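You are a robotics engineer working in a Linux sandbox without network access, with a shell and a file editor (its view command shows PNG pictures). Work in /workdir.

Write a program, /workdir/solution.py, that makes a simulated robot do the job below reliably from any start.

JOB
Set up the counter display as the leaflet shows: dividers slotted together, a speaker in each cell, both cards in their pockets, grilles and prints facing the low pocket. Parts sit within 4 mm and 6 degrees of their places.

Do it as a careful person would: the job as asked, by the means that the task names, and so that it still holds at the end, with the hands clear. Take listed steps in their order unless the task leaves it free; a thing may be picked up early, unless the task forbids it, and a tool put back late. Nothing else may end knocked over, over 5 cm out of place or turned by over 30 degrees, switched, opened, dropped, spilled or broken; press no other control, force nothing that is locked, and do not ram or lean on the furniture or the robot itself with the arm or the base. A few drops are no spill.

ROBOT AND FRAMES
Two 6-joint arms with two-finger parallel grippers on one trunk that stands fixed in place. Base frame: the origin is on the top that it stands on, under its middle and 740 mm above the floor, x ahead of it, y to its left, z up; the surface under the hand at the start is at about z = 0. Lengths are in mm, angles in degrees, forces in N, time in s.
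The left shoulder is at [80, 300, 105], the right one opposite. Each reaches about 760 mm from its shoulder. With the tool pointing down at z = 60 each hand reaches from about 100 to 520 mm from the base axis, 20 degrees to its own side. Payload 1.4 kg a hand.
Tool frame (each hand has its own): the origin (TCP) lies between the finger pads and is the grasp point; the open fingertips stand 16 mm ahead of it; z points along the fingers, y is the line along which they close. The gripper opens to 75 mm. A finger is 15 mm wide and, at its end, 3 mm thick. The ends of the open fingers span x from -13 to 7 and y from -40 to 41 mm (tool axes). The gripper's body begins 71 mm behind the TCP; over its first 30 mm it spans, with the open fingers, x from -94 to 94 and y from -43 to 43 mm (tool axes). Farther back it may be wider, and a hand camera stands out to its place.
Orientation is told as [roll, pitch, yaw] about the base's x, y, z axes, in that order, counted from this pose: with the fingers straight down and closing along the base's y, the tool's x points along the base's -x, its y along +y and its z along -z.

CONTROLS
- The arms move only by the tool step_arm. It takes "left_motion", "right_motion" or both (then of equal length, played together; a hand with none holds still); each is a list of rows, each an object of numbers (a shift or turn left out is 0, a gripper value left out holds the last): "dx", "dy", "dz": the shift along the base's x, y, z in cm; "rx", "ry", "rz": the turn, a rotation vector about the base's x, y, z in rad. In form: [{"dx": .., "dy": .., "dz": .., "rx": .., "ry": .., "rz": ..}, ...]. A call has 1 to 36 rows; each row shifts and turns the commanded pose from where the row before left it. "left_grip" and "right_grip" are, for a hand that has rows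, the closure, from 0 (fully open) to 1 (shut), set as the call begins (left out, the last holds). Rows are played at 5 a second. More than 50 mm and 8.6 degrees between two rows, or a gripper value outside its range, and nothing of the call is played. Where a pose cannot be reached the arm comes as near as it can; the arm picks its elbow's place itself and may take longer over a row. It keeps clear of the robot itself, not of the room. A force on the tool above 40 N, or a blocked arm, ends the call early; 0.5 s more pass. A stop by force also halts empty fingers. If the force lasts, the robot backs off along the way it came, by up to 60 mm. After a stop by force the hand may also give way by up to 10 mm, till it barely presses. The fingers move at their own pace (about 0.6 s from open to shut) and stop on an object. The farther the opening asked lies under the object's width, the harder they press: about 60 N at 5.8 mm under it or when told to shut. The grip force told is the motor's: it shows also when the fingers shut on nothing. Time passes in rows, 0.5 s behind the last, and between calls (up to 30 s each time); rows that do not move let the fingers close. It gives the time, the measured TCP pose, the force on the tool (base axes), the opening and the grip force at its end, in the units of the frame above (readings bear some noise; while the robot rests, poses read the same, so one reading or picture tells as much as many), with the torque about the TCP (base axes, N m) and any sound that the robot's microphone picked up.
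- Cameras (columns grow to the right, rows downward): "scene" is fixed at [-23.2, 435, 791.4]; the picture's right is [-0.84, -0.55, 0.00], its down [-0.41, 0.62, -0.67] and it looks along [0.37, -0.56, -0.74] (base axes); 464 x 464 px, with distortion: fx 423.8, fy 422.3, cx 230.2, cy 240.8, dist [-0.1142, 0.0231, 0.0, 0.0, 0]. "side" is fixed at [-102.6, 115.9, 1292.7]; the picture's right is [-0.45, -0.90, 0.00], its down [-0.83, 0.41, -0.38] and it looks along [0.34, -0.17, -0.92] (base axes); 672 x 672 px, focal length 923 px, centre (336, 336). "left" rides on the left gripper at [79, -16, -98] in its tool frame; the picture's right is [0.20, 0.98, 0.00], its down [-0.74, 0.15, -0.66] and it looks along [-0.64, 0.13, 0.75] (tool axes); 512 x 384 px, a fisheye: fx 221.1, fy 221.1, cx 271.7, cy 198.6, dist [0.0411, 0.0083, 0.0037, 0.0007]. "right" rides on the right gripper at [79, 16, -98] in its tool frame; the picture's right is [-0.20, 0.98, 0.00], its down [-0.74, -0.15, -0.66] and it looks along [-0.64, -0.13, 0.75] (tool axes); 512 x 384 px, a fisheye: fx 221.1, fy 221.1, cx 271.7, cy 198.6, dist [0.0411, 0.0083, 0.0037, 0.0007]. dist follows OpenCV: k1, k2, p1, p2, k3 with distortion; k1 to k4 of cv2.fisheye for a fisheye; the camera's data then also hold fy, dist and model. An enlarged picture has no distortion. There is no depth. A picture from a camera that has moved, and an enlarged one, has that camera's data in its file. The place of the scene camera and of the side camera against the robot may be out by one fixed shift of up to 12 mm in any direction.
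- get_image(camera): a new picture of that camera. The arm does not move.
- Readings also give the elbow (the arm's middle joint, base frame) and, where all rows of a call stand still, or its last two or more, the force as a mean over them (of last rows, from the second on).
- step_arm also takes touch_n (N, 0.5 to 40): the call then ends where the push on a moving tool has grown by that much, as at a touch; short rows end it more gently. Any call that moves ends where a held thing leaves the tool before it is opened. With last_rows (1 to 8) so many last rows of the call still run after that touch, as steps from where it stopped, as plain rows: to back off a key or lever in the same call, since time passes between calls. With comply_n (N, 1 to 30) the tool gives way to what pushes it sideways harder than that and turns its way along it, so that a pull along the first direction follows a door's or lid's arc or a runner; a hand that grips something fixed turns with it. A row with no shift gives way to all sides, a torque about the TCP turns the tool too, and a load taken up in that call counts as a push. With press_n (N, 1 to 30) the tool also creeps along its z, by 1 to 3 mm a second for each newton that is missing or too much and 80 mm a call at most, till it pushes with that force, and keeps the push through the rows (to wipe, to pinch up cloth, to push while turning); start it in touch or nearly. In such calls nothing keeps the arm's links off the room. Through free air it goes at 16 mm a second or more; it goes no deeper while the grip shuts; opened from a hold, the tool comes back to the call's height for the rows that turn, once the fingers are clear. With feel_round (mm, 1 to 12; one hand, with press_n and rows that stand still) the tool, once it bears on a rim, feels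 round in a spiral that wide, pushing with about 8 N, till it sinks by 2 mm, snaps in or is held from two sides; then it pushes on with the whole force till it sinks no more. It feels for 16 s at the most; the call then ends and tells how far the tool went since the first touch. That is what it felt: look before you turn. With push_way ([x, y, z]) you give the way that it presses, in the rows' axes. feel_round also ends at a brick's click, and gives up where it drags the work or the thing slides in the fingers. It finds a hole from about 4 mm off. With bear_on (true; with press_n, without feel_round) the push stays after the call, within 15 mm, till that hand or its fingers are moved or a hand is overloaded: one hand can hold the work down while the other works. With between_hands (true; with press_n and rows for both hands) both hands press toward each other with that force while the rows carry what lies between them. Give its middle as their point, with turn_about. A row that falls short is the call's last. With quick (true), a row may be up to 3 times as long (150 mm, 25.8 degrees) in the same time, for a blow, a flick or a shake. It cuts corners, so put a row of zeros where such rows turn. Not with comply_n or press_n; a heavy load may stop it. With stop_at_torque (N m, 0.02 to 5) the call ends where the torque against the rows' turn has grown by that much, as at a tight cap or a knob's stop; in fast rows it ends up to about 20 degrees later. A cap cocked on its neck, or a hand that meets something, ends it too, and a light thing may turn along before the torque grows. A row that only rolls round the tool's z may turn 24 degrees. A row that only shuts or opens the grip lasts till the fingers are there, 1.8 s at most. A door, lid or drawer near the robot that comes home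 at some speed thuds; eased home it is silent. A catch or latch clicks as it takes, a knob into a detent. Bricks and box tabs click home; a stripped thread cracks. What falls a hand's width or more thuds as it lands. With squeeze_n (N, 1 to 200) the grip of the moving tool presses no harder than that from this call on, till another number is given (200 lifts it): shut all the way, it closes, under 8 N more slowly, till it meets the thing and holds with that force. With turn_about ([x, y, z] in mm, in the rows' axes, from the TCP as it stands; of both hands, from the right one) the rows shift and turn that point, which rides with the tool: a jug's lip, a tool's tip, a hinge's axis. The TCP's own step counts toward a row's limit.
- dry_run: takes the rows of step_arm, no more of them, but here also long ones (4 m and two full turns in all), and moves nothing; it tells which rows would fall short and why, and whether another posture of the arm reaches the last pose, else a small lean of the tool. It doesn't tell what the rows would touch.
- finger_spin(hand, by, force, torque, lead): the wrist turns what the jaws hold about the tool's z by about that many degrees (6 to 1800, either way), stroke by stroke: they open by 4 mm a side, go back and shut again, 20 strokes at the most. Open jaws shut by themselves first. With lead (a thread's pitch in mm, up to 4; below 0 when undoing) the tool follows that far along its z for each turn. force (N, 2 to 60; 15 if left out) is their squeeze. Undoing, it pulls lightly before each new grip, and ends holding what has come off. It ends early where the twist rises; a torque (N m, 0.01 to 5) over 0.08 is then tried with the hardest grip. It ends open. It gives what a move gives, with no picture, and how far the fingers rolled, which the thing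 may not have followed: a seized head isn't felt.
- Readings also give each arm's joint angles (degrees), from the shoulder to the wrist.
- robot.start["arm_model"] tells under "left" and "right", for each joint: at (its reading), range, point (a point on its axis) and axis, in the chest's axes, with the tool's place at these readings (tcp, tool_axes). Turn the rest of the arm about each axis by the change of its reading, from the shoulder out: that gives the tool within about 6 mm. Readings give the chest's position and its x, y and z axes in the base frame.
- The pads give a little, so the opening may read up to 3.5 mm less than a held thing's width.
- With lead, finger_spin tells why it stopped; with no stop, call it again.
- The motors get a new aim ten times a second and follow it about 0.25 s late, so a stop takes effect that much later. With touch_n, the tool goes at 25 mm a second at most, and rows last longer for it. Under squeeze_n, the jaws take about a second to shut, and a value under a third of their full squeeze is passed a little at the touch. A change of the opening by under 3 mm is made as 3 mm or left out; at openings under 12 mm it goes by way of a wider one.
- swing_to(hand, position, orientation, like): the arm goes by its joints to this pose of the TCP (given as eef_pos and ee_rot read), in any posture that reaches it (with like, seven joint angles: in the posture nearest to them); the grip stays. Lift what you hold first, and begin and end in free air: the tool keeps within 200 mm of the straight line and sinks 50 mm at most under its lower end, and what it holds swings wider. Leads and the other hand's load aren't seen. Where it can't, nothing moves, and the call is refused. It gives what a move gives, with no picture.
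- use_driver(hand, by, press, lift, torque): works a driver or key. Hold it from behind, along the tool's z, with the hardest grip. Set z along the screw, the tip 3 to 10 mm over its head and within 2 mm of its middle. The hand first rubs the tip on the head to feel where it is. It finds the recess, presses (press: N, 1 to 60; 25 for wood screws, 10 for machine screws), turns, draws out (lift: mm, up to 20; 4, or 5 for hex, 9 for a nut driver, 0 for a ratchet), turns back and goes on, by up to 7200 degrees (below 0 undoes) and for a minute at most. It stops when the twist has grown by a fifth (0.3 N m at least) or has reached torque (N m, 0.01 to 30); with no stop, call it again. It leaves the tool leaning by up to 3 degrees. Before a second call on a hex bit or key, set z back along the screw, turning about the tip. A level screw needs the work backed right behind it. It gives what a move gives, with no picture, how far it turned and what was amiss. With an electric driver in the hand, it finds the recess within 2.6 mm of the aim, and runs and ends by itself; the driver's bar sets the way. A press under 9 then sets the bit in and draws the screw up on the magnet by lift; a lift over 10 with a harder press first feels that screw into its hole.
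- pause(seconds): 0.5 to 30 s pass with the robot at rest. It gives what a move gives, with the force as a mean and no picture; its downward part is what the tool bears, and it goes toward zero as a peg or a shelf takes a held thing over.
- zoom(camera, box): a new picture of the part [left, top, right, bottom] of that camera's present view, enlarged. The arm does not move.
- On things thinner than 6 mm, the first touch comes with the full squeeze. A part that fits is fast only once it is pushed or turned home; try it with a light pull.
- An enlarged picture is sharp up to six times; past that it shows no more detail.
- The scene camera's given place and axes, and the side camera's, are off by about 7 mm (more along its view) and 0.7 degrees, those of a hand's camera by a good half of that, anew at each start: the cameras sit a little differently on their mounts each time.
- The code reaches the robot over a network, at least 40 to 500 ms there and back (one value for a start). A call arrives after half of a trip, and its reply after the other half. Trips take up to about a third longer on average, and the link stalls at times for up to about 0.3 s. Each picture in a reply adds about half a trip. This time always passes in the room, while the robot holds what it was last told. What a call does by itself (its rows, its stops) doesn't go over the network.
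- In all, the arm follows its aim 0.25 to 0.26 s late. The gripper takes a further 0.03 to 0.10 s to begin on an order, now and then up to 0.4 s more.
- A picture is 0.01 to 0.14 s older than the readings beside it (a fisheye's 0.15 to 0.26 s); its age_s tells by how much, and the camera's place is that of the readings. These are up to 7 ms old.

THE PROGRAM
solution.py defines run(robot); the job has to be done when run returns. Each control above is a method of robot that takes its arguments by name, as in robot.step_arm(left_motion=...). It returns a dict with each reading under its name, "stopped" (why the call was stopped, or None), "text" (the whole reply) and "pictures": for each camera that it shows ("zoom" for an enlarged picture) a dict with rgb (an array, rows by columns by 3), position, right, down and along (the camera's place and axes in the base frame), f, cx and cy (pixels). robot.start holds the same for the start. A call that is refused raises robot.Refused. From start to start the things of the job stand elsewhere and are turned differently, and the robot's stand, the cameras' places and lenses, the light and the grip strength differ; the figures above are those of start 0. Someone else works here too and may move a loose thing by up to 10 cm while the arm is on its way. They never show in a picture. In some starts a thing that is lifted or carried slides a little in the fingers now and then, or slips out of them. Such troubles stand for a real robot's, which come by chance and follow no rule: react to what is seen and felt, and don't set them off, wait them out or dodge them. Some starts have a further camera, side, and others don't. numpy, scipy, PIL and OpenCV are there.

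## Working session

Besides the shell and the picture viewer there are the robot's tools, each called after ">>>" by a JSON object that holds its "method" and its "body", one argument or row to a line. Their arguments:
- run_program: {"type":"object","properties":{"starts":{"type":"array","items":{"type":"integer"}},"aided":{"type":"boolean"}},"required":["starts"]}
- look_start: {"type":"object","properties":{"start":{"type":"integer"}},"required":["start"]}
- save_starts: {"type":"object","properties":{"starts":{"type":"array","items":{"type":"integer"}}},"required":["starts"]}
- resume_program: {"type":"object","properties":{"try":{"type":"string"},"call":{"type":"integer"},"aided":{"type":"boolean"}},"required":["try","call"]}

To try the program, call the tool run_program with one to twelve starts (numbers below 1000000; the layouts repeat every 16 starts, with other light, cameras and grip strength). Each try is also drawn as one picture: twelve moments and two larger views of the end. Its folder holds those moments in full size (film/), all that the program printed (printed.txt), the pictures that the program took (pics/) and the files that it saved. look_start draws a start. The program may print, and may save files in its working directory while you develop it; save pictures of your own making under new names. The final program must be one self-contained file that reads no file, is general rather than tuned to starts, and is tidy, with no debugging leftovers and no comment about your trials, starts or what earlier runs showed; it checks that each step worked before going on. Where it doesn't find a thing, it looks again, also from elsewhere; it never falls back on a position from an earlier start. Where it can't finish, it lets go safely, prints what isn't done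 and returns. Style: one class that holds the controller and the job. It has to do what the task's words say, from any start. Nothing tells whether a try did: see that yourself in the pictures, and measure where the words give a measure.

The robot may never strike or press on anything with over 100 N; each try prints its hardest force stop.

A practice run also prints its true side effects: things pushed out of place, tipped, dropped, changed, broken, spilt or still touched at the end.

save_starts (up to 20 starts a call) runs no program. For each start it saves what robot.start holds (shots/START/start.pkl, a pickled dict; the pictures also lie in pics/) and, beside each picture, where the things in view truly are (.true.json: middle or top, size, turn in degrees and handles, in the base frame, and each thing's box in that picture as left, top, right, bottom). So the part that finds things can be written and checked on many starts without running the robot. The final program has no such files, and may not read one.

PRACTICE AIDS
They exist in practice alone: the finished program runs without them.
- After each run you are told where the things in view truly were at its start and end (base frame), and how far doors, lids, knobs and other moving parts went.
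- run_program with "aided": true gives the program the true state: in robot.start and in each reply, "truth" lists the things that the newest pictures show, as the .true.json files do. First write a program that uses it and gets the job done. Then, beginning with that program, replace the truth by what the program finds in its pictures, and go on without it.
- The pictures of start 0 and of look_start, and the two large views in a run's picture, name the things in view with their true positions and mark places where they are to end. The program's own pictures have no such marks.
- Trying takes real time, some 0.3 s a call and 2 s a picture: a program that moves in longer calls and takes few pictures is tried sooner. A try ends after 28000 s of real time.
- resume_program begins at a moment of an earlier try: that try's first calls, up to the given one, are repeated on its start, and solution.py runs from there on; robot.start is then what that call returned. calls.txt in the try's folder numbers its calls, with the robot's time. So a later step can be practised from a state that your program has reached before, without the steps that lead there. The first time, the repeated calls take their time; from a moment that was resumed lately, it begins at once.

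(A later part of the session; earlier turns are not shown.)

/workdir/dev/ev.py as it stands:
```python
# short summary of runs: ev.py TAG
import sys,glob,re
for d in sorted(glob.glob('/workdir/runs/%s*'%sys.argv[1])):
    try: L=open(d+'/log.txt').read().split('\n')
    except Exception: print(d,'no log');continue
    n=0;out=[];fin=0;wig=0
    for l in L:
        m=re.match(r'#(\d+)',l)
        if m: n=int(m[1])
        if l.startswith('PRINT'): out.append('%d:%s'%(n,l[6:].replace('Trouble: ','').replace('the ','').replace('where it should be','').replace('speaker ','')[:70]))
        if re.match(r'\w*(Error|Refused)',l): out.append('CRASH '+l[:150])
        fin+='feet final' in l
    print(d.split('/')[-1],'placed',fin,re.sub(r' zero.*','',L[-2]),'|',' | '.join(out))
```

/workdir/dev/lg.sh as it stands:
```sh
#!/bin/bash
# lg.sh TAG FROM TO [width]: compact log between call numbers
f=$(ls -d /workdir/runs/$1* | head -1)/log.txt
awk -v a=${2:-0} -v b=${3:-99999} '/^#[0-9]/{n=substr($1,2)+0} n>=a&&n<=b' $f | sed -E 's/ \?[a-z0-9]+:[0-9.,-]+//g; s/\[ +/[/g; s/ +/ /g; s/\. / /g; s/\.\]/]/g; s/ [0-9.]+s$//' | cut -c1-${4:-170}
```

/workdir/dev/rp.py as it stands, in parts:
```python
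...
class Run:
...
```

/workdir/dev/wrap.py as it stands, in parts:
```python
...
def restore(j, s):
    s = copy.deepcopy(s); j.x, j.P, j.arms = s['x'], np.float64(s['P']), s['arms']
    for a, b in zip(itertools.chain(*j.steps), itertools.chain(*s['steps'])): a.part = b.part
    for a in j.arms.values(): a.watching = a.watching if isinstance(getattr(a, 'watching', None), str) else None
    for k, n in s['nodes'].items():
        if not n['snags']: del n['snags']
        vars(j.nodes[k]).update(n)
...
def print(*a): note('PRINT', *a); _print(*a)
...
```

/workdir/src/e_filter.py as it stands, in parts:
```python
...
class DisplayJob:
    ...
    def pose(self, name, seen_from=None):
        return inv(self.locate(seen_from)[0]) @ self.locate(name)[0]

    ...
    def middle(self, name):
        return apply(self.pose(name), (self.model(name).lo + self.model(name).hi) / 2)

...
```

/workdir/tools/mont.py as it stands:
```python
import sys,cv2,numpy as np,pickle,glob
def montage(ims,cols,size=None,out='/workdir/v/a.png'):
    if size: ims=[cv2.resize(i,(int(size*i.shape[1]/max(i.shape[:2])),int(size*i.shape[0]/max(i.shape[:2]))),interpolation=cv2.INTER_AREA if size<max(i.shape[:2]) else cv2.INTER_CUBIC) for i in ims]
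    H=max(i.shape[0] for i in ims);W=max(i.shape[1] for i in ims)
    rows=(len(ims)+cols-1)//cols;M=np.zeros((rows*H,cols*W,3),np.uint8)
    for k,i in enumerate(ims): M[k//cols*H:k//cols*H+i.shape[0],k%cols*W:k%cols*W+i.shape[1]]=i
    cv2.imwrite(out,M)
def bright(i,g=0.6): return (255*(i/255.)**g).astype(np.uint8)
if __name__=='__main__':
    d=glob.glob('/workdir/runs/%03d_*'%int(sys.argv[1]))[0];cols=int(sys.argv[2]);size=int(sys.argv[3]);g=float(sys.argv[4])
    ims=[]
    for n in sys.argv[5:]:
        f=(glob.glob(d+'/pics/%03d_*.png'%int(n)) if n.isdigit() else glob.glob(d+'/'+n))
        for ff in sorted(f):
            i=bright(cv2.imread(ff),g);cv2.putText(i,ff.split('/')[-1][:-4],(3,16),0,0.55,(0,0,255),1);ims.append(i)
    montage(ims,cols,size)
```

>>> {"method": "run_program", "body": {
  "starts": [32,34,39,40,41,44,45,51]
}}

```text
start 32: the program ran to its end; ended at 640 s after 393 calls; force stops 0; side effects: none; picture: runs/027_start32/film.png
truly, at the start (base frame, mm): blue display tray middle [246.0, -109.0, 21.0], turned 6.0 degrees; long divider middle [365.0, -356.0, 21.0], turned -180.0 degrees; short divider middle [436.0, -292.0, 21.0], turned -180.0 degrees; short divider middle [294.0, -292.0, 21.0], turned -180.0 degrees; small red speaker middle [441.0, -190.0, 34.0], turned -144.0 degrees; small red speaker middle [449.0, -83.0, 34.0], turned -91.0 degrees; small yellow speaker middle [530.0, 142.0, 34.0], turned 10.0 degrees; small yellow speaker middle [451.0, 17.0, 34.0], turned -70.0 degrees; small blue speaker middle [192.0, 78.0, 34.0], turned -34.0 degrees; small blue speaker middle [342.0, 51.0, 34.0], turned -119.0 degrees; header card middle [365.0, -388.0, 74.0], turned -180.0 degrees; price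 card middle [300.0, -324.0, 24.0], turned -180.0 degrees; circuit board middle [375.0, -495.0, 22.0], turned -93.0 degrees; leaflet middle [629.0, -142.0, 133.0], turned -91.0 degrees; battery pack middle [245.0, -500.0, 8.0], turned -86.0 degrees; white battery clip middle [305.0, -535.0, 7.0], turned -90.0 degrees
truly, at the end (base frame, mm): blue display tray middle [248.0, -100.0, 21.0], turned 7.0 degrees; long divider middle [249.0, -100.0, 19.0], turned -173.0 degrees; short divider middle [284.0, -95.0, 19.0], turned -82.0 degrees; short divider middle [214.0, -105.0, 19.0], turned -81.0 degrees; small red speaker middle [180.0, -139.0, 38.0], turned 7.0 degrees; small red speaker middle [174.0, -80.0, 38.0], turned 7.0 degrees; small yellow speaker middle [254.0, -128.0, 38.0], turned 8.0 degrees; small yellow speaker middle [245.0, -71.0, 38.0], turned 8.0 degrees; small blue speaker middle [315.0, -61.0, 38.0], turned 7.0 degrees; small blue speaker middle [324.0, -121.0, 38.0], turned 6.0 degrees; header card middle [240.0, -38.0, 72.0], turned 7.0 degrees; price card middle [255.0, -164.0, 22.0], turned 7.0 degrees; red wireless module middle [305.0, -468.0, 5.0], turned -90.0 degrees; battery pack middle [245.0, -500.0, 8.0], turned -86.0 degrees; white battery clip middle [305.0, -535.0, 7.0], turned -90.0 degrees; circuit board middle [375.0, -495.0, 22.0], turned -93.0 degrees
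Trouble: the blue speaker 2 has moved.
The display is set up.

start 34: the program ran to its end; ended at 527 s after 300 calls; force stops 0; side effects: none; picture: runs/027_start34/film.png
truly, at the start (base frame, mm): blue display tray middle [188.0, -54.0, 21.0], turned 1.0 degrees; long divider middle [365.0, -356.0, 21.0], turned -180.0 degrees; short divider middle [436.0, -292.0, 21.0], turned -180.0 degrees; short divider middle [294.0, -292.0, 21.0], turned -180.0 degrees; small red speaker middle [404.0, -211.0, 34.0], turned 146.0 degrees; small red speaker middle [227.0, 105.0, 34.0], turned -59.0 degrees; small yellow speaker middle [406.0, 10.0, 34.0], turned -133.0 degrees; small yellow speaker middle [353.0, 121.0, 34.0], turned -176.0 degrees; small blue speaker middle [420.0, -90.0, 34.0], turned 156.0 degrees; small blue speaker middle [363.0, 256.0, 34.0], turned -123.0 degrees; header card middle [365.0, -388.0, 74.0], turned -180.0 degrees; price card middle [300.0, -324.0, 24.0], turned -180.0 degrees; circuit board middle [375.0, -495.0, 22.0], turned -93.0 degrees; leaflet middle [616.0, -148.0, 133.0], turned -90.0 degrees; battery pack middle [245.0, -500.0, 8.0], turned -86.0 degrees; white battery clip middle [305.0, -535.0, 7.0], turned -90.0 degrees
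truly, at the end (base frame, mm): blue display tray middle [193.0, -46.0, 21.0], turned 2.0 degrees; long divider middle [193.0, -46.0, 19.0], turned -178.0 degrees; short divider middle [229.0, -45.0, 19.0], turned -87.0 degrees; short divider middle [157.0, -47.0, 19.0], turned -87.0 degrees; small red speaker middle [122.0, -79.0, 38.0], turned 2.0 degrees; small red speaker middle [120.0, -19.0, 38.0], turned 3.0 degrees; small yellow speaker middle [194.0, -77.0, 38.0], turned 2.0 degrees; small yellow speaker middle [192.0, -15.0, 38.0], turned 2.0 degrees; small blue speaker middle [365.0, -137.0, 34.0], turned 110.0 degrees; small blue speaker middle [262.0, -14.0, 38.0], turned 3.0 degrees; header card middle [252.0, -388.0, 74.0], turned 180.0 degrees; price card middle [300.0, -324.0, 24.0], turned -180.0 degrees; red wireless module middle [305.0, -468.0, 5.0], turned -90.0 degrees; battery pack middle [245.0, -500.0, 8.0], turned -86.0 degrees; circuit board middle [375.0, -495.0, 22.0], turned -93.0 degrees; white battery clip middle [305.0, -535.0, 7.0], turned -90.0 degrees
Trouble: the yellow speaker 1 has moved.
Trouble: the right arm was stopped: stopped in row 6 (right hand): the held thing left the tool; the commanded pose is now the measured one.
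Trouble: the right arm was stopped: stopped in row 9 (right hand): the held thing left the tool; the commanded pose is now the measured one.
Trouble: there is no way to bring in the blue speaker.
Trouble: there is no way to bring in the blue speaker.
Trouble: there is no way to bring in the blue speaker.
Trouble: there is no way to bring in the blue speaker.
Trouble: there is no way to bring in the blue speaker.
Trouble: there is no way to bring in the blue speaker.
Trouble: there is no way to bring in the blue speaker.
Trouble: there is no way to bring in the blue speaker.
Trouble: there is no way to bring in the blue speaker.
Trouble: there is no way to bring in the blue speaker.
Trouble: there is no way to bring in the blue speaker.
Trouble: there is no way to bring in the blue speaker.
Trouble: there is no way to bring in the blue speaker.
Not in place: blue speaker, header card, price card.

start 39: the program ran to its end; ended at 512 s after 320 calls; force stops 0; side effects: none; picture: runs/027_start39/film.png
truly, at the start (base frame, mm): blue display tray middle [250.0, -104.0, 21.0], turned -28.0 degrees; long divider middle [365.0, -356.0, 21.0], turned -180.0 degrees; short divider middle [436.0, -292.0, 21.0], turned -180.0 degrees; short divider middle [294.0, -292.0, 21.0], turned -180.0 degrees; small red speaker middle [439.0, -206.0, 34.0], turned -66.0 degrees; small red speaker middle [384.0, 205.0, 34.0], turned -103.0 degrees; small yellow speaker middle [454.0, -4.0, 34.0], turned -73.0 degrees; small yellow speaker middle [394.0, 94.0, 34.0], turned -112.0 degrees; small blue speaker middle [476.0, -106.0, 34.0], turned -51.0 degrees; small blue speaker middle [514.0, 182.0, 34.0], turned -99.0 degrees; header card middle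 [365.0, -388.0, 74.0], turned -180.0 degrees; price card middle [300.0, -324.0, 24.0], turned -180.0 degrees; circuit board middle [375.0, -495.0, 22.0], turned -93.0 degrees; leaflet middle [629.0, -130.0, 133.0], turned -90.0 degrees; battery pack middle [245.0, -500.0, 8.0], turned -86.0 degrees; torn driver middle [180.0, 580.0, 13.0], turned -90.0 degrees
truly, at the end (base frame, mm): blue display tray middle [255.0, -99.0, 21.0], turned -28.0 degrees; long divider middle [255.0, -100.0, 19.0], turned 152.0 degrees; short divider middle [287.0, -117.0, 19.0], turned -118.0 degrees; short divider middle [223.0, -83.0, 19.0], turned -118.0 degrees; small red speaker middle [205.0, -41.0, 38.0], turned -28.0 degrees; small red speaker middle [177.0, -93.0, 38.0], turned -28.0 degrees; small yellow speaker middle [240.0, -126.0, 38.0], turned -28.0 degrees; small yellow speaker middle [270.0, -73.0, 38.0], turned -28.0 degrees; small blue speaker middle [332.0, -108.0, 38.0], turned -28.0 degrees; small blue speaker middle [331.0, 395.0, 27.0], turned -70.0 degrees; header card middle [253.0, -388.0, 74.0], turned 180.0 degrees; price card middle [300.0, -324.0, 24.0], turned -180.0 degrees; red wireless module middle [305.0, -468.0, 5.0], turned -90.0 degrees; battery pack middle [245.0, -500.0, 8.0], turned -86.0 degrees; white battery clip middle [305.0, -535.0, 7.0], turned -90.0 degrees; circuit board middle [375.0, -495.0, 22.0], turned -93.0 degrees
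Trouble: the left arm was stopped: stopped in row 7 (left hand): the held thing left the tool; the commanded pose is now the measured one.
Trouble: the yellow speaker 2 is not seen where it should be.
Trouble: the yellow speaker 2 is not seen where it should be.
Trouble: the yellow speaker 2 has moved.
Trouble: the yellow speaker 2 is not seen where it should be.
Trouble: the right arm was stopped: stopped in row 5 (right hand): the held thing left the tool; the commanded pose is now the measured one.
Trouble: there is no way to bring in the blue speaker.
Trouble: there is no way to bring in the blue speaker.
Trouble: there is no way to bring in the blue speaker.
Trouble: there is no way to bring in the blue speaker.
Trouble: there is no way to bring in the blue speaker.
Trouble: there is no way to bring in the blue speaker.
Trouble: there is no way to bring in the blue speaker.
Trouble: there is no way to bring in the blue speaker.
Trouble: there is no way to bring in the blue speaker.
Trouble: there is no way to bring in the blue speaker.
Not in place: blue speaker, header card, price card.

start 40: the program ran to its end; ended at 686 s after 388 calls; force stops 0; side effects: none; picture: runs/027_start40/film.png
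truly, at the start (base frame, mm): blue display tray middle [271.0, -170.0, 21.0], turned 5.0 degrees; long divider middle [365.0, -356.0, 21.0], turned -180.0 degrees; short divider middle [436.0, -292.0, 21.0], turned -180.0 degrees; short divider middle [294.0, -292.0, 21.0], turned -180.0 degrees; small red speaker middle [458.0, -174.0, 34.0], turned 45.0 degrees; small red speaker middle [223.0, 76.0, 34.0], turned 169.0 degrees; small yellow speaker middle [352.0, 126.0, 34.0], turned -62.0 degrees; small yellow speaker middle [431.0, 14.0, 34.0], turned -104.0 degrees; small blue speaker middle [253.0, -35.0, 34.0], turned 144.0 degrees; small blue speaker middle [510.0, 163.0, 34.0], turned 107.0 degrees; header card middle [365.0, -388.0, 74.0], turned -180.0 degrees; price card middle [300.0, -324.0, 24.0], turned -180.0 degrees; battery pack middle [245.0, -500.0, 8.0], turned -86.0 degrees; white battery clip middle [305.0, -535.0, 7.0], turned -90.0 degrees; leaflet middle [627.0, -122.0, 133.0], turned -89.0 degrees; black baffle middle [405.0, -665.0, 9.0], turned -90.0 degrees
truly, at the end (base frame, mm): blue display tray middle [267.0, -165.0, 21.0], turned 5.0 degrees; long divider middle [267.0, -164.0, 19.0], turned -175.0 degrees; short divider middle [232.0, -167.0, 19.0], turned -86.0 degrees; short divider middle [303.0, -161.0, 19.0], turned 95.0 degrees; small red speaker middle [195.0, -139.0, 38.0], turned 5.0 degrees; small red speaker middle [199.0, -201.0, 38.0], turned 5.0 degrees; small yellow speaker middle [269.0, -193.0, 38.0], turned 5.0 degrees; small yellow speaker middle [265.0, -134.0, 38.0], turned 5.0 degrees; small blue speaker middle [341.0, -190.0, 38.0], turned 5.0 degrees; small blue speaker middle [335.0, -128.0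, 38.0], turned 5.0 degrees; header card middle [261.0, -102.0, 72.0], turned 5.0 degrees; price card middle [273.0, -227.0, 22.0], turned 5.0 degrees; red wireless module middle [305.0, -468.0, 5.0], turned -90.0 degrees; battery pack middle [245.0, -500.0, 8.0], turned -86.0 degrees; white battery clip middle [305.0, -535.0, 7.0], turned -90.0 degrees; circuit board middle [375.0, -495.0, 22.0], turned -93.0 degrees
The display is set up.

start 41: the program ran to its end; ended at 570 s after 387 calls; force stops 0; side effects: none; picture: runs/027_start41/film.png
truly, at the start (base frame, mm): blue display tray middle [201.0, 78.0, 21.0], turned -69.0 degrees; long divider middle [365.0, -156.0, 21.0], turned -180.0 degrees; short divider middle [436.0, -92.0, 21.0], turned -180.0 degrees; short divider middle [294.0, -92.0, 21.0], turned -180.0 degrees; small red speaker middle [434.0, -31.0, 34.0], turned 5.0 degrees; small red speaker middle [219.0, 259.0, 34.0], turned -95.0 degrees; small yellow speaker middle [472.0, 177.0, 34.0], turned 74.0 degrees; small yellow speaker middle [298.0, 343.0, 34.0], turned 102.0 degrees; small blue speaker middle [414.0, 78.0, 34.0], turned -166.0 degrees; small blue speaker middle [396.0, 290.0, 34.0], turned -102.0 degrees; header card middle [365.0, -188.0, 74.0], turned -180.0 degrees; price card middle [300.0, -124.0, 24.0], turned -180.0 degrees; circuit board middle [375.0, -295.0, 22.0], turned -93.0 degrees; white battery clip middle [305.0, -335.0, 7.0], turned -90.0 degrees; red wireless module middle [305.0, -268.0, 5.0], turned -90.0 degrees; battery pack middle [245.0, -300.0, 8.0], turned -86.0 degrees
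truly, at the end (base frame, mm): blue display tray middle [210.0, 80.0, 21.0], turned -69.0 degrees; long divider middle [210.0, 79.0, 19.0], turned -69.0 degrees; short divider middle [197.0, 113.0, 19.0], turned -159.0 degrees; short divider middle [223.0, 46.0, 19.0], turned -158.0 degrees; small red speaker middle [156.0, 134.0, 38.0], turned -69.0 degrees; small red speaker middle [213.0, 157.0, 38.0], turned -69.0 degrees; small yellow speaker middle [184.0, 68.0, 38.0], turned -69.0 degrees; small yellow speaker middle [238.0, 91.0, 38.0], turned -70.0 degrees; small blue speaker middle [264.0, 24.0, 38.0], turned -69.0 degrees; small blue speaker middle [207.0, 1.0, 38.0], turned -69.0 degrees; header card middle [269.0, 102.0, 72.0], turned -69.0 degrees; price card middle [150.0, 56.0, 22.0], turned -69.0 degrees; white battery clip middle [305.0, -335.0, 7.0], turned -90.0 degrees; battery pack middle [245.0, -300.0, 8.0], turned -86.0 degrees; red wireless module middle [305.0, -268.0, 5.0], turned -90.0 degrees; circuit board middle [375.0, -295.0, 22.0], turned -93.0 degrees
The display is set up.

start 44: the program ran to its end; ended at 526 s after 367 calls; force stops 0; side effects: none; picture: runs/027_start44/film.png
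truly, at the start (base frame, mm): blue display tray middle [208.0, -197.0, 21.0], turned -91.0 degrees; long divider middle [265.0, -406.0, 21.0], turned -180.0 degrees; short divider middle [336.0, -342.0, 21.0], turned -180.0 degrees; short divider middle [194.0, -342.0, 21.0], turned -180.0 degrees; small red speaker middle [337.0, -246.0, 34.0], turned -112.0 degrees; small red speaker middle [68.0, -110.0, 34.0], turned -32.0 degrees; small yellow speaker middle [339.0, -38.0, 34.0], turned -80.0 degrees; small yellow speaker middle [172.0, 124.0, 34.0], turned -82.0 degrees; small blue speaker middle [245.0, 23.0, 34.0], turned 156.0 degrees; small blue speaker middle [117.0, -10.0, 34.0], turned -122.0 degrees; header card middle [265.0, -438.0, 74.0], turned -180.0 degrees; price card middle [200.0, -374.0, 24.0], turned -180.0 degrees; leaflet middle [501.0, -100.0, 133.0], turned -93.0 degrees; circuit board middle [275.0, -545.0, 22.0], turned -93.0 degrees; red wireless module middle [205.0, -518.0, 5.0], turned -90.0 degrees; leaflet middle [399.0, 670.0, 133.0], turned -90.0 degrees
truly, at the end (base frame, mm): blue display tray middle [216.0, -207.0, 21.0], turned -88.0 degrees; long divider middle [216.0, -207.0, 19.0], turned -88.0 degrees; short divider middle [215.0, -171.0, 19.0], turned -178.0 degrees; short divider middle [218.0, -243.0, 19.0], turned -179.0 degrees; small red speaker middle [244.0, -134.0, 38.0], turned -88.0 degrees; small red speaker middle [185.0, -137.0, 38.0], turned -88.0 degrees; small yellow speaker middle [246.0, -206.0, 38.0], turned -88.0 degrees; small yellow speaker middle [187.0, -208.0, 38.0], turned -90.0 degrees; small blue speaker middle [188.0, -280.0, 38.0], turned -88.0 degrees; small blue speaker middle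 [249.0, -278.0, 38.0], turned -88.0 degrees; header card middle [279.0, -205.0, 72.0], turned -88.0 degrees; price card middle [152.0, -210.0, 22.0], turned -88.0 degrees; red wireless module middle [205.0, -518.0, 5.0], turned -90.0 degrees; circuit board middle [275.0, -545.0, 22.0], turned -93.0 degrees; battery pack middle [145.0, -550.0, 8.0], turned -86.0 degrees; white battery clip middle [205.0, -585.0, 7.0], turned -90.0 degrees
The display is set up.

start 45: the program ran to its end; ended at 567 s after 338 calls; force stops 0; side effects: none; picture: runs/027_start45/film.png
truly, at the start (base frame, mm): blue display tray middle [218.0, -105.0, 21.0], turned -50.0 degrees; long divider middle [365.0, -356.0, 21.0], turned -180.0 degrees; short divider middle [436.0, -292.0, 21.0], turned -180.0 degrees; short divider middle [294.0, -292.0, 21.0], turned -180.0 degrees; small red speaker middle [425.0, -177.0, 34.0], turned -168.0 degrees; small red speaker middle [180.0, 81.0, 34.0], turned -104.0 degrees; small yellow speaker middle [407.0, 174.0, 34.0], turned 24.0 degrees; small yellow speaker middle [413.0, 27.0, 34.0], turned 164.0 degrees; small blue speaker middle [400.0, -78.0, 34.0], turned -10.0 degrees; small blue speaker middle [508.0, 183.0, 34.0], turned 153.0 degrees; header card middle [365.0, -388.0, 74.0], turned -180.0 degrees; price card middle [300.0, -324.0, 24.0], turned -180.0 degrees; red wireless module middle [305.0, -468.0, 5.0], turned -90.0 degrees; circuit board middle [375.0, -495.0, 22.0], turned -93.0 degrees; leaflet middle [621.0, -140.0, 133.0], turned -92.0 degrees; torn driver middle [180.0, 580.0, 13.0], turned -90.0 degrees
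truly, at the end (base frame, mm): blue display tray middle [229.0, -98.0, 21.0], turned -50.0 degrees; long divider middle [229.0, -98.0, 19.0], turned 130.0 degrees; short divider middle [252.0, -125.0, 19.0], turned -140.0 degrees; short divider middle [206.0, -70.0, 19.0], turned -140.0 degrees; small red speaker middle [159.0, -64.0, 38.0], turned -50.0 degrees; small red speaker middle [207.0, -24.0, 38.0], turned -50.0 degrees; small yellow speaker middle [252.0, -78.0, 38.0], turned -50.0 degrees; small yellow speaker middle [207.0, -115.0, 38.0], turned -50.0 degrees; small blue speaker middle [299.0, -133.0, 38.0], turned -50.0 degrees; small blue speaker middle [251.0, -172.0, 38.0], turned -50.0 degrees; header card middle [277.0, -56.0, 72.0], turned -50.0 degrees; price card middle [181.0, -138.0, 22.0], turned -50.0 degrees; red wireless module middle [305.0, -468.0, 5.0], turned -90.0 degrees; battery pack middle [245.0, -500.0, 8.0], turned -86.0 degrees; white battery clip middle [305.0, -535.0, 7.0], turned -90.0 degrees; circuit board middle [375.0, -495.0, 22.0], turned -93.0 degrees
The display is set up.

start 51: the program ran to its end; ended at 615 s after 423 calls; force stops 0; side effects: none; picture: runs/027_start51/film.png
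truly, at the start (base frame, mm): blue display tray middle [228.0, 28.0, 21.0], turned 173.0 degrees; long divider middle [365.0, -156.0, 21.0], turned -180.0 degrees; short divider middle [436.0, -92.0, 21.0], turned -180.0 degrees; short divider middle [294.0, -92.0, 21.0], turned -180.0 degrees; small red speaker middle [433.0, 109.0, 34.0], turned -165.0 degrees; small red speaker middle [264.0, 205.0, 34.0], turned -105.0 degrees; small yellow speaker middle [300.0, 303.0, 34.0], turned 4.0 degrees; small yellow speaker middle [408.0, 280.0, 34.0], turned 5.0 degrees; small blue speaker middle [162.0, 220.0, 34.0], turned -126.0 degrees; small blue speaker middle [443.0, 427.0, 34.0], turned 82.0 degrees; header card middle [365.0, -188.0, 74.0], turned -180.0 degrees; price card middle [300.0, -124.0, 24.0], turned -180.0 degrees; circuit board middle [375.0, -295.0, 22.0], turned -93.0 degrees; red wireless module middle [305.0, -268.0, 5.0], turned -90.0 degrees; white battery clip middle [305.0, -335.0, 7.0], turned -90.0 degrees; battery pack middle [245.0, -300.0, 8.0], turned -86.0 degrees
truly, at the end (base frame, mm): blue display tray middle [224.0, 18.0, 21.0], turned 173.0 degrees; long divider middle [224.0, 18.0, 19.0], turned 173.0 degrees; short divider middle [188.0, 23.0, 19.0], turned -97.0 degrees; short divider middle [259.0, 14.0, 19.0], turned -98.0 degrees; small red speaker middle [292.0, -20.0, 38.0], turned 173.0 degrees; small red speaker middle [299.0, 40.0, 38.0], turned 173.0 degrees; small yellow speaker middle [220.0, -12.0, 38.0], turned 173.0 degrees; small yellow speaker middle [226.0, 48.0, 38.0], turned 174.0 degrees; small blue speaker middle [156.0, 56.0, 38.0], turned 171.0 degrees; small blue speaker middle [149.0,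 -3.0, 38.0], turned 173.0 degrees; header card middle [217.0, -44.0, 72.0], turned 173.0 degrees; price card middle [233.0, 82.0, 22.0], turned 173.0 degrees; white battery clip middle [305.0, -335.0, 7.0], turned -90.0 degrees; battery pack middle [245.0, -300.0, 8.0], turned -86.0 degrees; long grey shell middle [290.0, -500.0, 28.0], turned -90.0 degrees; red wireless module middle [305.0, -268.0, 5.0], turned -90.0 degrees
The display is set up.
```

```bash
cd /workdir && python3 dev/ev.py 027 | cut -c1-420; grep -n "left the tool" runs/027_start34/calls.txt | cut -c1-100; bash dev/lg.sh 027_start34 255 300 150 | grep -v "^plan .* None" | head -90
```

```text
027_start32 placed 11 end: calls 393 clock 640.2 real 712 | 250:blue 2 has moved. | 393:The display is set up.
027_start34 placed 8 end: calls 300 clock 527.2 real 540 | 144:yellow 1 has moved. | 282:right arm was stopped: stopped in row 6 (right hand): held thing left  | 295:right arm was stopped: stopped in row 9 (right hand): held thing left  | 299:there is no way to bring in blue speaker. | 299:there is no way to bring in blue speaker. | 299:there is no way to bring in blue speaker. | 299:there is no way to bring in blue 
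027_start39 placed 8 end: calls 320 clock 511.9 real 542 | 237:left arm was stopped: stopped in row 7 (left hand): held thing left to | 259:yellow 2 is not seen . | 267:yellow 2 is not seen . | 275:yellow 2 has moved. | 281:yellow 2 is not seen . | 290:right arm was stopped: stopped in row 5 (right hand): held thing left  | 319:there is no way to bring in blue speaker. | 319:there is no way to bring in blue speaker. 
027_start40 placed 11 end: calls 388 clock 685.7 real 766 | 388:The display is set up.
027_start41 placed 11 end: calls 387 clock 569.7 real 678 | 387:The display is set up.
027_start44 placed 11 end: calls 367 clock 526.2 real 619 | 367:The display is set up.
027_start45 placed 11 end: calls 338 clock 566.4 real 611 | 338:The display is set up.
027_start51 placed 11 end: calls 423 clock 615.3 real 742 | 423:The display is set up.
#255 r to [291 -200 117] miss [0.9 0.4 2.2] 0.5 F [2 0 -0] 
#256 look right yel2:100.7/108
#257 r to [290 -197 78] miss [0.5 0.6 -0.5] 0.9 F [0 0 2] 
#258 look right yel2:100.8/106
#259 r to [291 -198 53] miss [0.8 0.5 -0.8] 0.3 F [-1 0 2] 
#260 r grip 0 -> 53.5 52.2
#261 r to [289 -199 128] miss [-1.5 -0.7 0.1] 0.4 F [1 1 -2] 
#262 look right yel2:96.7,96.7/96
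#262 STAGE
plan yellow speaker 2 ('0.4', 'right', 256, 'direct')
#263 r to [191 -85 139] miss [1.6 -0.8 -2 ] 0.8 F [-1 -3 -3] 
#264 look right tra:74.9,74.9/257 lon:97.7,98.8/95 red1:95.9,94.9/66 red2:92.9,88.8/143 yel1:87.6,90.6/135 yel2:92.7,91.7/95 blu2:100.7/64
#265 r to [189 -85 95] miss [0.3 -0.3 -0.9] 0.3 F [0 0 1] 
#266 r to [189 -82 92] miss [0.5 -0.9 -0.1] 0.3 F [0 -0 -1] 
#267 look right tra:96.9,94.9/176 yel2:92.7,93.7/90
 feet x 0.5 y -1.6 -1.9 z 32.9..33.1
#268 r to [189 -82 91] miss [-0.1 -0.6 -0.4] 0.2 F [-1 -3 -3] 
#269 look right tra:94.9,94.9/154 yel2:94.7,94.7/103
 feet x -0.3 y -0.6 -0.6 z 32.8..32.9
#270 r to [189 -81 79] miss [-0.2 0.8 0.7] 0.3 F [2 2 0] contact
 feet x 0.4 y 0.2 0.3 z 20.7..20.9
#271 look right tra:95.9,95.9/146 yel2:97.7/78
 feet x 0.4 y 0.2 0.4 z 20.9..21.1
#272 r to [189 -81 58] miss [-0.2 0.6 2.9] 0.2 F [1 0 3] contact
#273 look right tra:94.7,95.7/99 yel2:94.6,97.6/72
 feet x 0.3 y 0.1 0.3 z -0.1..0.1
#274 r grip 58.0 -> 57.4 0.0
#275 r to [190 -80 118] miss [1 1.1 3.4] 0.3 F [0 -0 -2] 
#276 look right tra:77.7,77.7/322(20) lon:75.7,99.7/131 red1:93.9,91.9/102(12) red2:87.9,85.9/144 yel1:88.7,87.7/135 yel2:100.6/54 blu2:94.7,100.7/50
 feet final [-0.39 -0.58 -0.43 0.28 0.57 -0.22]
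#276 STAGE
plan blue speaker 1 ('6.3', 'right', 23, 'stop')
#277 r to [405 -91 116] miss [0.2 1.6 1.4] 0.2 F [-8 -5 -4] 
#278 look right blu1:99.8/141
#279 r to [409 -96 71] miss [-0.6 0.7 -1.1] 0.2 F [2 1 1] 
#280 look right blu1:88.8,88.8/134
#281 r to [411 -98 46] miss [-1.2 -0.4 1.5] 0.5 F [-0 0 2] 
#282 r grip 0 -> 53.5 52.1
PRINT Trouble: the right arm was stopped: stopped in row 6 (right hand): the held thing left the tool; the commanded pose is now the measured one.
#283 RECOVER
#284 r grip 0 -> 0.0 40.2
#285 r to [405 -95 138] miss [0.2 -0.1 -0.6] 0.2 F [-4 -3 -3] 
#286 r to [204 -96 235] miss [0.7 -0.5 0.6] 0.5 F [2 1 4] 
#287 look right tra:87.8,86.8/327 lon:77.9,78.9,77.9/44 sho2:67.7,83.6/67 red1:95.9,96.9/122 red2:98.7/129 yel1:98.6/95 yel2:94.7,93.7/93 !blu1:95.7/1
#287 STAGE
plan blue speaker 1 ('6.3', 'right', 151, 'stop')
#288 r to [413 -115 112] miss [0.4 -1.1 -1.6] 0.4 F [-7 -3 -3] 
#289 look right blu1:96.8,98.9/169
#290 r to [414 -109 73] miss [-0.5 -0.4 -0.3] 0.3 F [-0 -2 -0] 
#291 look right blu1:92.9,93.9/168
#292 r to [416 -105 46] miss [0.4 0.2 0.4] 0.2 F [5 1 2] 
#293 r grip 0 -> 65.5 51.6
#294 r to [416 -106 117] miss [0.1 -0.4 -2.1] 0.3 F [-5 -5 -4] 
#295 look right blu1:90.9,91.9/141
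#295 STAGE
plan blue speaker 1 ('6.3', 'right', 256, 'stop')
PRINT Trouble: the right arm was stopped: stopped in row 9 (right hand): the held thing left the tool; the commanded pose is now the measured one.
#296 RECOVER
#297 r grip 0 -> 0.0 40.1
#298 r to [203 -98 236] miss [0.1 -2.9 1 ] 0.5 F [1 2 3] 
#299 look right tra:91.9,91.9/339 lon:68.9,74.9,73.9/44 sho2:62.8,67.6,85.7/60(68) red1:89.9,92.9/103 red2:97.7/113 yel1:99.6/92 yel2:95.7,93.6/92 !bl
#299 STAGE
PRINT Trouble: there is no way to bring in the blue speaker.
#299 RECOVER
#299 STAGE
PRINT Trouble: there is no way to bring in the blue speaker.
#299 RECOVER
#299 STAGE
PRINT Trouble: there is no way to bring in the blue speaker.
#299 RECOVER
#299 STAGE
PRINT Trouble: there is no way to bring in the blue speaker.
#299 RECOVER
#299 STAGE
PRINT Trouble: there is no way to bring in the blue speaker.
#299 RECOVER
#299 STAGE
PRINT Trouble: there is no way to bring in the blue speaker.
#299 RECOVER
#299 STAGE
PRINT Trouble: there is no way to bring in the blue speaker.
#299 RECOVER
#299 STAGE
PRINT Trouble: there is no way to bring in the blue speaker.
#299 RECOVER
#299 STAGE
PRINT Trouble: there is no way to bring in the blue speaker.
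#299 RECOVER
#299 STAGE
PRINT Trouble: there is no way to bring in the blue speaker.
```

```bash
cd /workdir && export OMP_NUM_THREADS=1; grep "^#287 look\|^#299 look" runs/027_start34/log.txt; cat > dev/t14.py <<'E'
import sys;A=sys.argv[1:];sys.argv=sys.argv[:1]
exec(open('/workdir/dev/rp.py').read())
R=Run(A[0]);j=R.j
for n in A[2:]:
    restore(j,R.stages[int(n)]);T=j.pose(A[1]);print(n,j.middle(A[1]).round(0),'up',T[2,:3].round(2),'yaw %.0f'%np.degrees(np.arctan2(T[1,0],T[0,0])),j.nodes[A[1]].parent,j.nodes[A[1]].fallen,j.nodes[A[1]].missed)
E
python3 dev/t14.py 027_start34 "blue speaker 1" 276 287 299; python3 dev/t14.py 027_start39 "blue speaker 2" $(grep "STAGE" runs/027_start39/log.txt | cut -c2-4 | uniq | tail -4);  bash dev/lg.sh 027_start39 230 320 190 | grep -v "^plan .* None\| feet" | head -110 | grep -v " r to \| l to " ; rm -f v/a.png; python3 dev/rp.py 027_start34 3 420 287 295 299 >/dev/null
```

```text
#287 look right tra:87.8,86.8/327 lon:77.9,78.9,77.9/44 sho2:67.7,83.6/67 red1:95.9,96.9/122 red2:98.7/129 yel1:98.6/95 yel2:94.7,93.7/93 !blu1:95.7/156 +blu1:95.7,47.2,43.2,41.2,52.9,71.9,71.9 blu2:97.7,94.8/96 1.5s
#299 look right tra:91.9,91.9/339 lon:68.9,74.9,73.9/44 sho2:62.8,67.6,85.7/60(68) red1:89.9,92.9/103 red2:97.7/113 yel1:99.6/92 yel2:95.7,93.6/92 !blu1:20.1/159 +blu1:99.8,98.9,60.1,50.1,49.1 blu2:95.7,89.8/95 1.4s
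276 [414. -99.  33.] up [0. 0. 1.] yaw 155 None False False
287 [ 417. -104.   33.] up [ 0. -0.  1.] yaw 154 None True False
299 [ 364. -144.   27.] up [ 0.  1. -0.] yaw 108 None True False
284 [348. 388.  27.] up [-0. -1.  0.] yaw -72 None True False
294 [348. 388.  27.] up [-0. -1.  0.] yaw -72 None True False
303 [349. 388.  27.] up [-0. -1.  0.] yaw -72 None True False
319 [349. 388.  27.] up [-0. -1.  0.] yaw -72 None True False
#231 look left blu2:93.9,92.9/179
#233 l grip 0 -> 65.4 60.2
#235 look left blu2:90.7,89.7/186
#235 STAGE
plan blue speaker 2 ('6.1', 'left', 256, 'stop')
#237 look left tra:98.7/188 blu2:91.9,92.9/181
PRINT Trouble: the left arm was stopped: stopped in row 7 (left hand): the held thing left the tool; the commanded pose is now the measured one.
#238 RECOVER
#239 l grip 0 -> 20.1 59.4
#243 look right tra:95.9,94.9/446 lon:89.9,93.9/94 sho1:96.9,96.9/68 sho2:81.9,85.8/26 red1:97.7/114 red2:98.8/129 yel1:91.6,91.6/96 blu1:96.9,97.9/99 !blu2:11.0/205
#245 look right tra:94.9,93.9/281(18) rac:85.9,86.9/419 hea:98.9/187 pri:99.9/203 lon:93.9,91.9/101 sho1:93.9,90.9/91 !sho2:56.9,55.9,56.9/66 red1:54.7,65.7,55.7/24 yel1:99.5/93 yel2:42.4,64
#247 look right tra:96.9,96.9/79(25) rac:91.9,94.9/360 hea:99.7/370 pri:100.9/185 yel2:47.4,65.6/171(85)
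#249 look left tra:89.9,89.9/492 rac:86.9,86.9/385 hea:97.9/384 pri:100.9/26 red1:93.7,92.7/70 red2:96.8,96.8/94 yel1:100.5/58 !yel2:49.6,47.6/175 blu1:98.7/63
#251 look left tra:92.9,93.9/376(14) rac:91.9,91.9/245 red1:67.9/24(20) yel1:100.7/75 !yel2:53.5,56.5/178 blu1:100.8/96 !blu2:3.0/229
#253 look left !blu2:10.0/173 +blu2:98.9,78.6,77.6,78.6
#253 STAGE
plan yellow speaker 2 ('7.1', 'right', 241, 'stop')
#256 look right !yel2:57.4,56.4/162
 watch left yellow speaker 2
#258 look left !yel2:55.4,54.4/190
#259 look right !yel2:59.3,58.4/161
PRINT Trouble: the yellow speaker 2 is not seen where it should be.
#259 RECOVER
#262 look right tra:86.9,86.9/460 lon:92.9,94.9/93 sho1:96.9,97.9/68 sho2:77.7,83.7/31 red1:96.6,96.6/105 red2:94.7,95.7/157 yel1:96.5,92.5/98 yel2:94.9,90.9/70(20) blu1:93.9,95.9/101 blu2:5
#262 STAGE
plan yellow speaker 2 ('7.4', 'right', 241, 'stop')
#264 look right !yel2:60.4,59.4/184
 watch left yellow speaker 2
#266 look left !yel2:44.4,49.3/165
#267 look right !yel2:59.4,59.4/185
PRINT Trouble: the yellow speaker 2 is not seen where it should be.
#267 RECOVER
#270 look right tra:88.9,88.9/453 lon:91.9,93.9/93 sho1:96.9,96.9/70 sho2:71.8,78.7,70.8/28 red1:97.6/113 red2:91.9,98.9/149 yel1:93.5,92.5/92 yel2:94.9,89.9/66 blu1:96.9,97.9/100 blu2:85.9,
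#270 STAGE
plan yellow speaker 2 ('7.8', 'right', 241, 'stop')
#272 look right !yel2:58.5,58.5/171
 watch left yellow speaker 2
#274 look left !yel2:25.5,31.5/191
#275 look right !yel2:59.4,61.4/166 +yel2:30.4,41.5,41.5,41.5,78.4,79.2,68.3
PRINT Trouble: the yellow speaker 2 has moved.
#275 RECOVER
#275 STAGE
plan yellow speaker 2 ('7.5', 'right', 113, 'stop')
#278 look right !yel2:57.3,59.3/132
 watch left yellow speaker 2
#280 look left !yel2:33.5,39.5/225
#281 look right !yel2:55.3,58.3/132
PRINT Trouble: the yellow speaker 2 is not seen where it should be.
#281 RECOVER
#284 look right tra:71.9,71.9/551 lon:92.9,91.9/95 sho1:94.9,97.9/69 sho2:74.8,78.8,82.7/27 red1:97.6/114 red2:98.8/130 yel1:94.6,93.6/93 !yel2:39.4,48.4/76 +yel2:98.7 blu1:92.9,96.9/101 blu
#284 STAGE
plan yellow speaker 2 ('1.6', 'right', 230, 'direct')
#286 look right yel2:96.6,95.6/217
#288 look right yel2:94.6,95.6/195
#290 r grip 0 -> 65.4 60.4
PRINT Trouble: the right arm was stopped: stopped in row 5 (right hand): the held thing left the tool; the commanded pose is now the measured one.
#291 RECOVER
#292 r grip 0 -> 0.0 45.8
#294 look right tra:91.9,90.9/440 lon:92.9,92.9/93 sho1:93.9,91.9/70 sho2:74.9,89.9/27 red1:97.6/114 red2:94.7,94.7/148 yel1:98.6/92 !yel2:98.7/139 +yel2:98.7,24.2,66.6,89.5 blu1:95.9,96.9/1
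#294 STAGE
plan yellow speaker 2 ('2.2', 'left', 100, 'direct')
#297 look left yel2:98.8/139
#299 look left yel2:99.8/141
#301 l grip 0 -> 53.3 59.8
#303 look left yel2:99.9/123
#303 STAGE
plan yellow speaker 2 ('0.9', 'left', 256, 'direct')
#305 look left !tra:18.8,22.9/218 +tra:79.5,79.5,79.5 red1:81.4,84.4/67(38) red2:82.7,88.8/92(29) yel1:94.5,95.5/84 yel2:31.6,90.7/118(247) blu1:95.7,95.7/37
#308 look left tra:92.7,92.7/121 yel2:88.6,88.6/98
```

View /workdir/v/a.png

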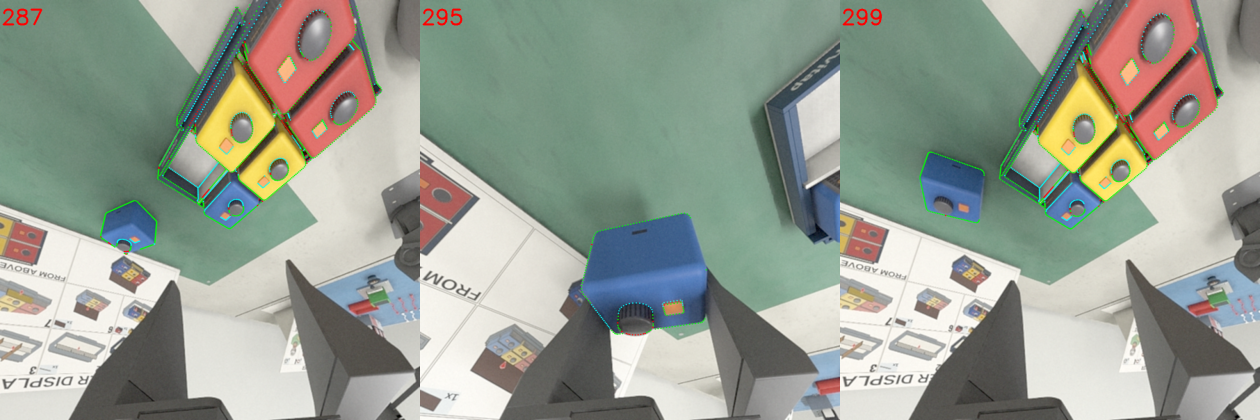

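```bash
cd /workdir && export OMP_NUM_THREADS=1; grep "^#2[3-9][0-9] look" runs/027_start39/log.txt | grep -o "^#[0-9]* look [a-z]*\|[!?+]*yel2:[^ ]*" | tr '\n' ' ' | sed 's/ look//g'; echo; python3 dev/t14.py 027_start39 "yellow speaker 2" $(grep "STAGE" runs/027_start39/log.txt | cut -c2-4 | uniq | tail -10); rm -f v/a.png; python3 dev/rp.py 027_start39 4 330 237 243 245 249 251 256 258 262 >/dev/null
```

```text
#231 left #235 left #237 left #243 right #245 right yel2:42.4,64.5/130(21) #247 right yel2:47.4,65.6/171(85) #249 left !yel2:49.6,47.6/175 ?yel2:46.7,47.7,47.7,38.6,57.7,27.7,44.1,48.6,42.1 #251 left !yel2:53.5,56.5/178 ?yel2:47.0,45.0,45.0,73.2,78.2,78.2,92.3 #253 left #256 right !yel2:57.4,56.4/162 ?yel2:38.4,44.5,45.5,39.5,45.1,51.1,56.4,56.4,55.4 #258 left !yel2:55.4,54.4/190 #259 right !yel2:59.3,58.4/161 ?yel2:38.5,46.4,44.4,63.2,68.2,63.3,79.3,70.3,57.5 #262 right yel2:94.9,90.9/70(20) #264 right !yel2:60.4,59.4/184 ?yel2:43.5,62.4,39.5,30.3,49.5,44.5,44.5 #266 left !yel2:44.4,49.3/165 #267 right !yel2:59.4,59.4/185 ?yel2:41.5,65.4,65.4,50.5,42.4,41.4,37.5,49.5,49.5 #270 right yel2:94.9,89.9/66 #272 right !yel2:58.5,58.5/171 #274 left !yel2:25.5,31.5/191 #275 right !yel2:59.4,61.4/166 +yel2:30.4,41.5,41.5,41.5,78.4,79.2,68.3 #278 right !yel2:57.3,59.3/132 ?yel2:49.4,50.4,50.4,39.4,61.6,43.5,59.6,58.6,54.6 #280 left !yel2:33.5,39.5/225 #281 right !yel2:55.3,58.3/132 ?yel2:50.5,49.5,49.5,38.5,47.4,56.2,62.6,59.6,60.6 #284 right !yel2:39.4,48.4/76 +yel2:98.7 #286 right yel2:96.6,95.6/217 #288 right yel2:94.6,95.6/195 #294 right !yel2:98.7/139 +yel2:98.7,24.2,66.6,89.5 #297 left yel2:98.8/139 #299 left yel2:99.8/141 
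226 [ 579. -267.   33.] up [-0.  0.  1.] yaw 83 None False False
235 [ 579. -266.   33.] up [-0.  0.  1.] yaw 83 None False False
253 [ 574. -270.   34.] up [0. 0. 1.] yaw 90 None False False
262 [ 576. -268.   33.] up [0. 0. 1.] yaw 87 None False False
270 [ 576. -268.   33.] up [0. 0. 1.] yaw 86 None False False
275 [ 600. -241.   33.] up [-0.  0.  1.] yaw 177 None False False
284 [458. -18.  33.] up [-0. -0.  1.] yaw -75 None False False
294 [456. -20.  33.] up [-0. -0.  1.] yaw -75 None True False
303 [457. -18.  98.] up [ 0.   -0.01  1.  ] yaw -75 left True False
319 [ 243. -132.   38.] up [-0.02  0.    1.  ] yaw -30 tray True False
```

View /workdir/v/a.png

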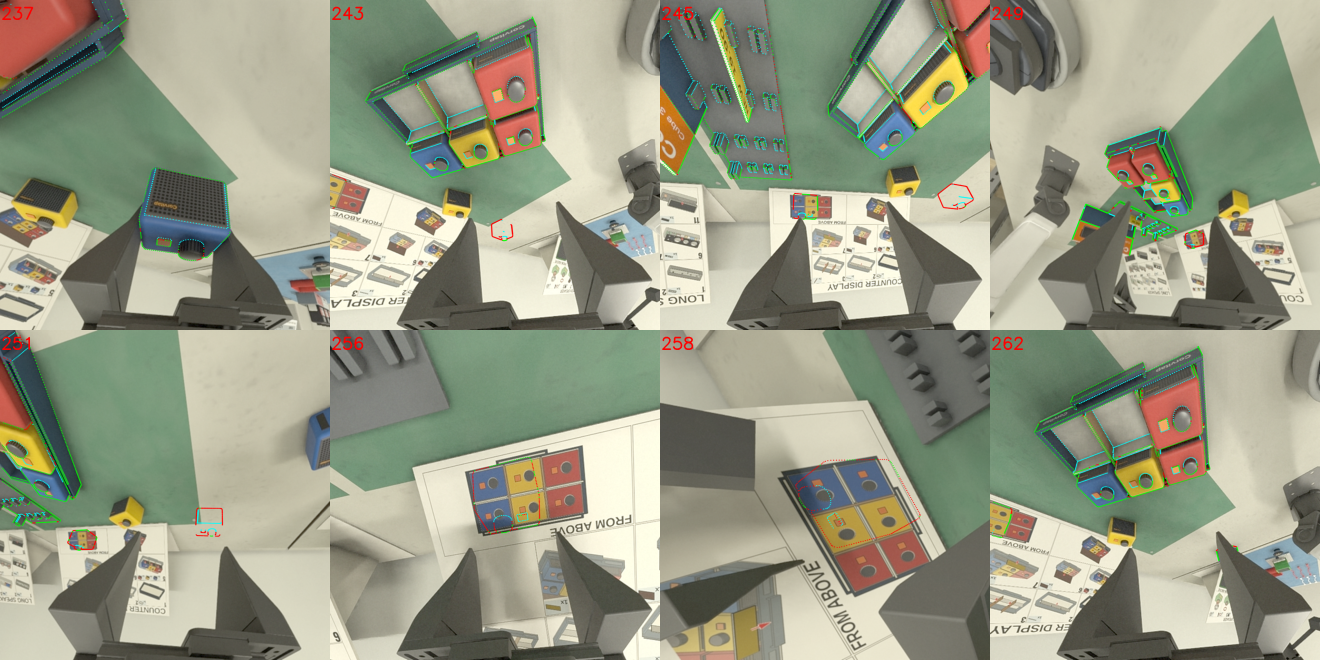

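```bash
cd /workdir && cat dev/lib.py | head -40; cat tools/truth.py; ls runs | tr '\n' ' ' | cut -c1-1500; du -sh runs
```

```text
import re,sys,pickle,glob,time,copy,json
sys.path.insert(0,'/workdir/tools')
exec(compile(''.join(open(_f).read() for _f in sorted(glob.glob('/workdir/src/*.py'))),'/workdir/v/all.py','exec'))
open('/workdir/v/all.py','w').write(''.join(open(_f).read() for _f in sorted(glob.glob('/workdir/src/*.py'))))
from mont import montage,bright
np.set_printoptions(precision=2,suppress=True,linewidth=170)
def overlay(v,model,T,others=(),k=2,im=None,col=(0,0,255),rad=20):
    e=outline(v,model,T,list(others))
    if im is None: im=cv2.resize(bright(v.image[:,:,::-1],.6),None,fx=k,fy=k,interpolation=cv2.INTER_CUBIC)
    if not len(e.pixels): return im
    o,m=candidates(v,e,3);ok=(m*(np.abs(o)<.8+.15*e.scale[:,None])).max(1)>.06
    for p,s,g in zip(e.pixels,e.strong,ok): cv2.circle(im,tuple((((p+.5)*k-.5)*16).astype(int)),rad,((0,255,0) if g else col) if s else (255,255,0),-1,cv2.LINE_AA,4)
    return im
def plots(panels,W=1500,H=170,out='/workdir/v/a.png'):
    ims=[]
    for P in panels:
        im=np.full((H,W,3),255,np.uint8);lo=min(np.min(y) for y in P);hi=max(np.max(y) for y in P)+1e-6
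        st=10**np.floor(np.log10((hi-lo)/2));st*=5 if (hi-lo)/st>12 else 1
        Y=lambda y:(H-8-(np.asarray(y)-lo)/(hi-lo)*(H-16))
        for g in np.arange(np.ceil(lo/st)*st,hi,st): cv2.line(im,(0,int(Y(g))),(W,int(Y(g))),(215,215,215));cv2.putText(im,'%g'%round(g,4),(0,int(Y(g))),0,.4,(0,0,0))
        for y,c in zip(P,[(0,0,0),(255,0,0),(0,0,255),(0,160,0),(200,0,200)]):
            p=np.c_[np.linspace(35,W-5,len(y)),Y(y)].astype(np.int32);cv2.polylines(im,[p],False,c,1,cv2.LINE_AA)
            for a in p: cv2.circle(im,tuple(int(b) for b in a),2,c,-1)
        im[-1]=0;ims.append(im)
    cv2.imwrite(out,np.vstack(ims))
import json,glob,sys
def truth(s, root='/workdir/shots'):
    T={}
    for f in glob.glob(f'{root}/{s}/pics/*.true.json'):
        for t in json.load(open(f))['things']:
            T[(t['name'],tuple(t['centre']))]=t
    return [T[k] for k in sorted(T)]
if __name__=='__main__':
    for s in sys.argv[1:]:
        print('---',s)
        for t in truth(s):
            print('  %-26s'%t['name'],t['centre'],t['size'],t['yaw'],t['tilt'],t['foot_top_z'],{k:v for k,v in t.items() if k not in('name','centre','size','yaw','tilt','foot_top_z','box')} or '')
002_start9 004_start9 005_start9 006_start3 007_start0 008_start0 009_start0 010_start0 011_start1 011_start3 012_start1 013_start1 014_start1 015_start1 016_start1 017_start0 018_start12 018_start2 018_start3 018_start4 019_start3 020_start3 020_start5 020_start6 020_start7 021_start5 022_start10 022_start11 022_start13 022_start14 022_start15 022_start16 022_start17 022_start8 022_start9 023_start8 024_start21 024_start25 024_start27 024_start28 024_start30 024_start8 025_start14 025_start25 025_start27 025_start9 026_start1 026_start12 026_start14 026_start4 027_start32 027_start34 027_start39 027_start40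 027_start41 027_start44 027_start45 027_start51 
4.2G	runs
```

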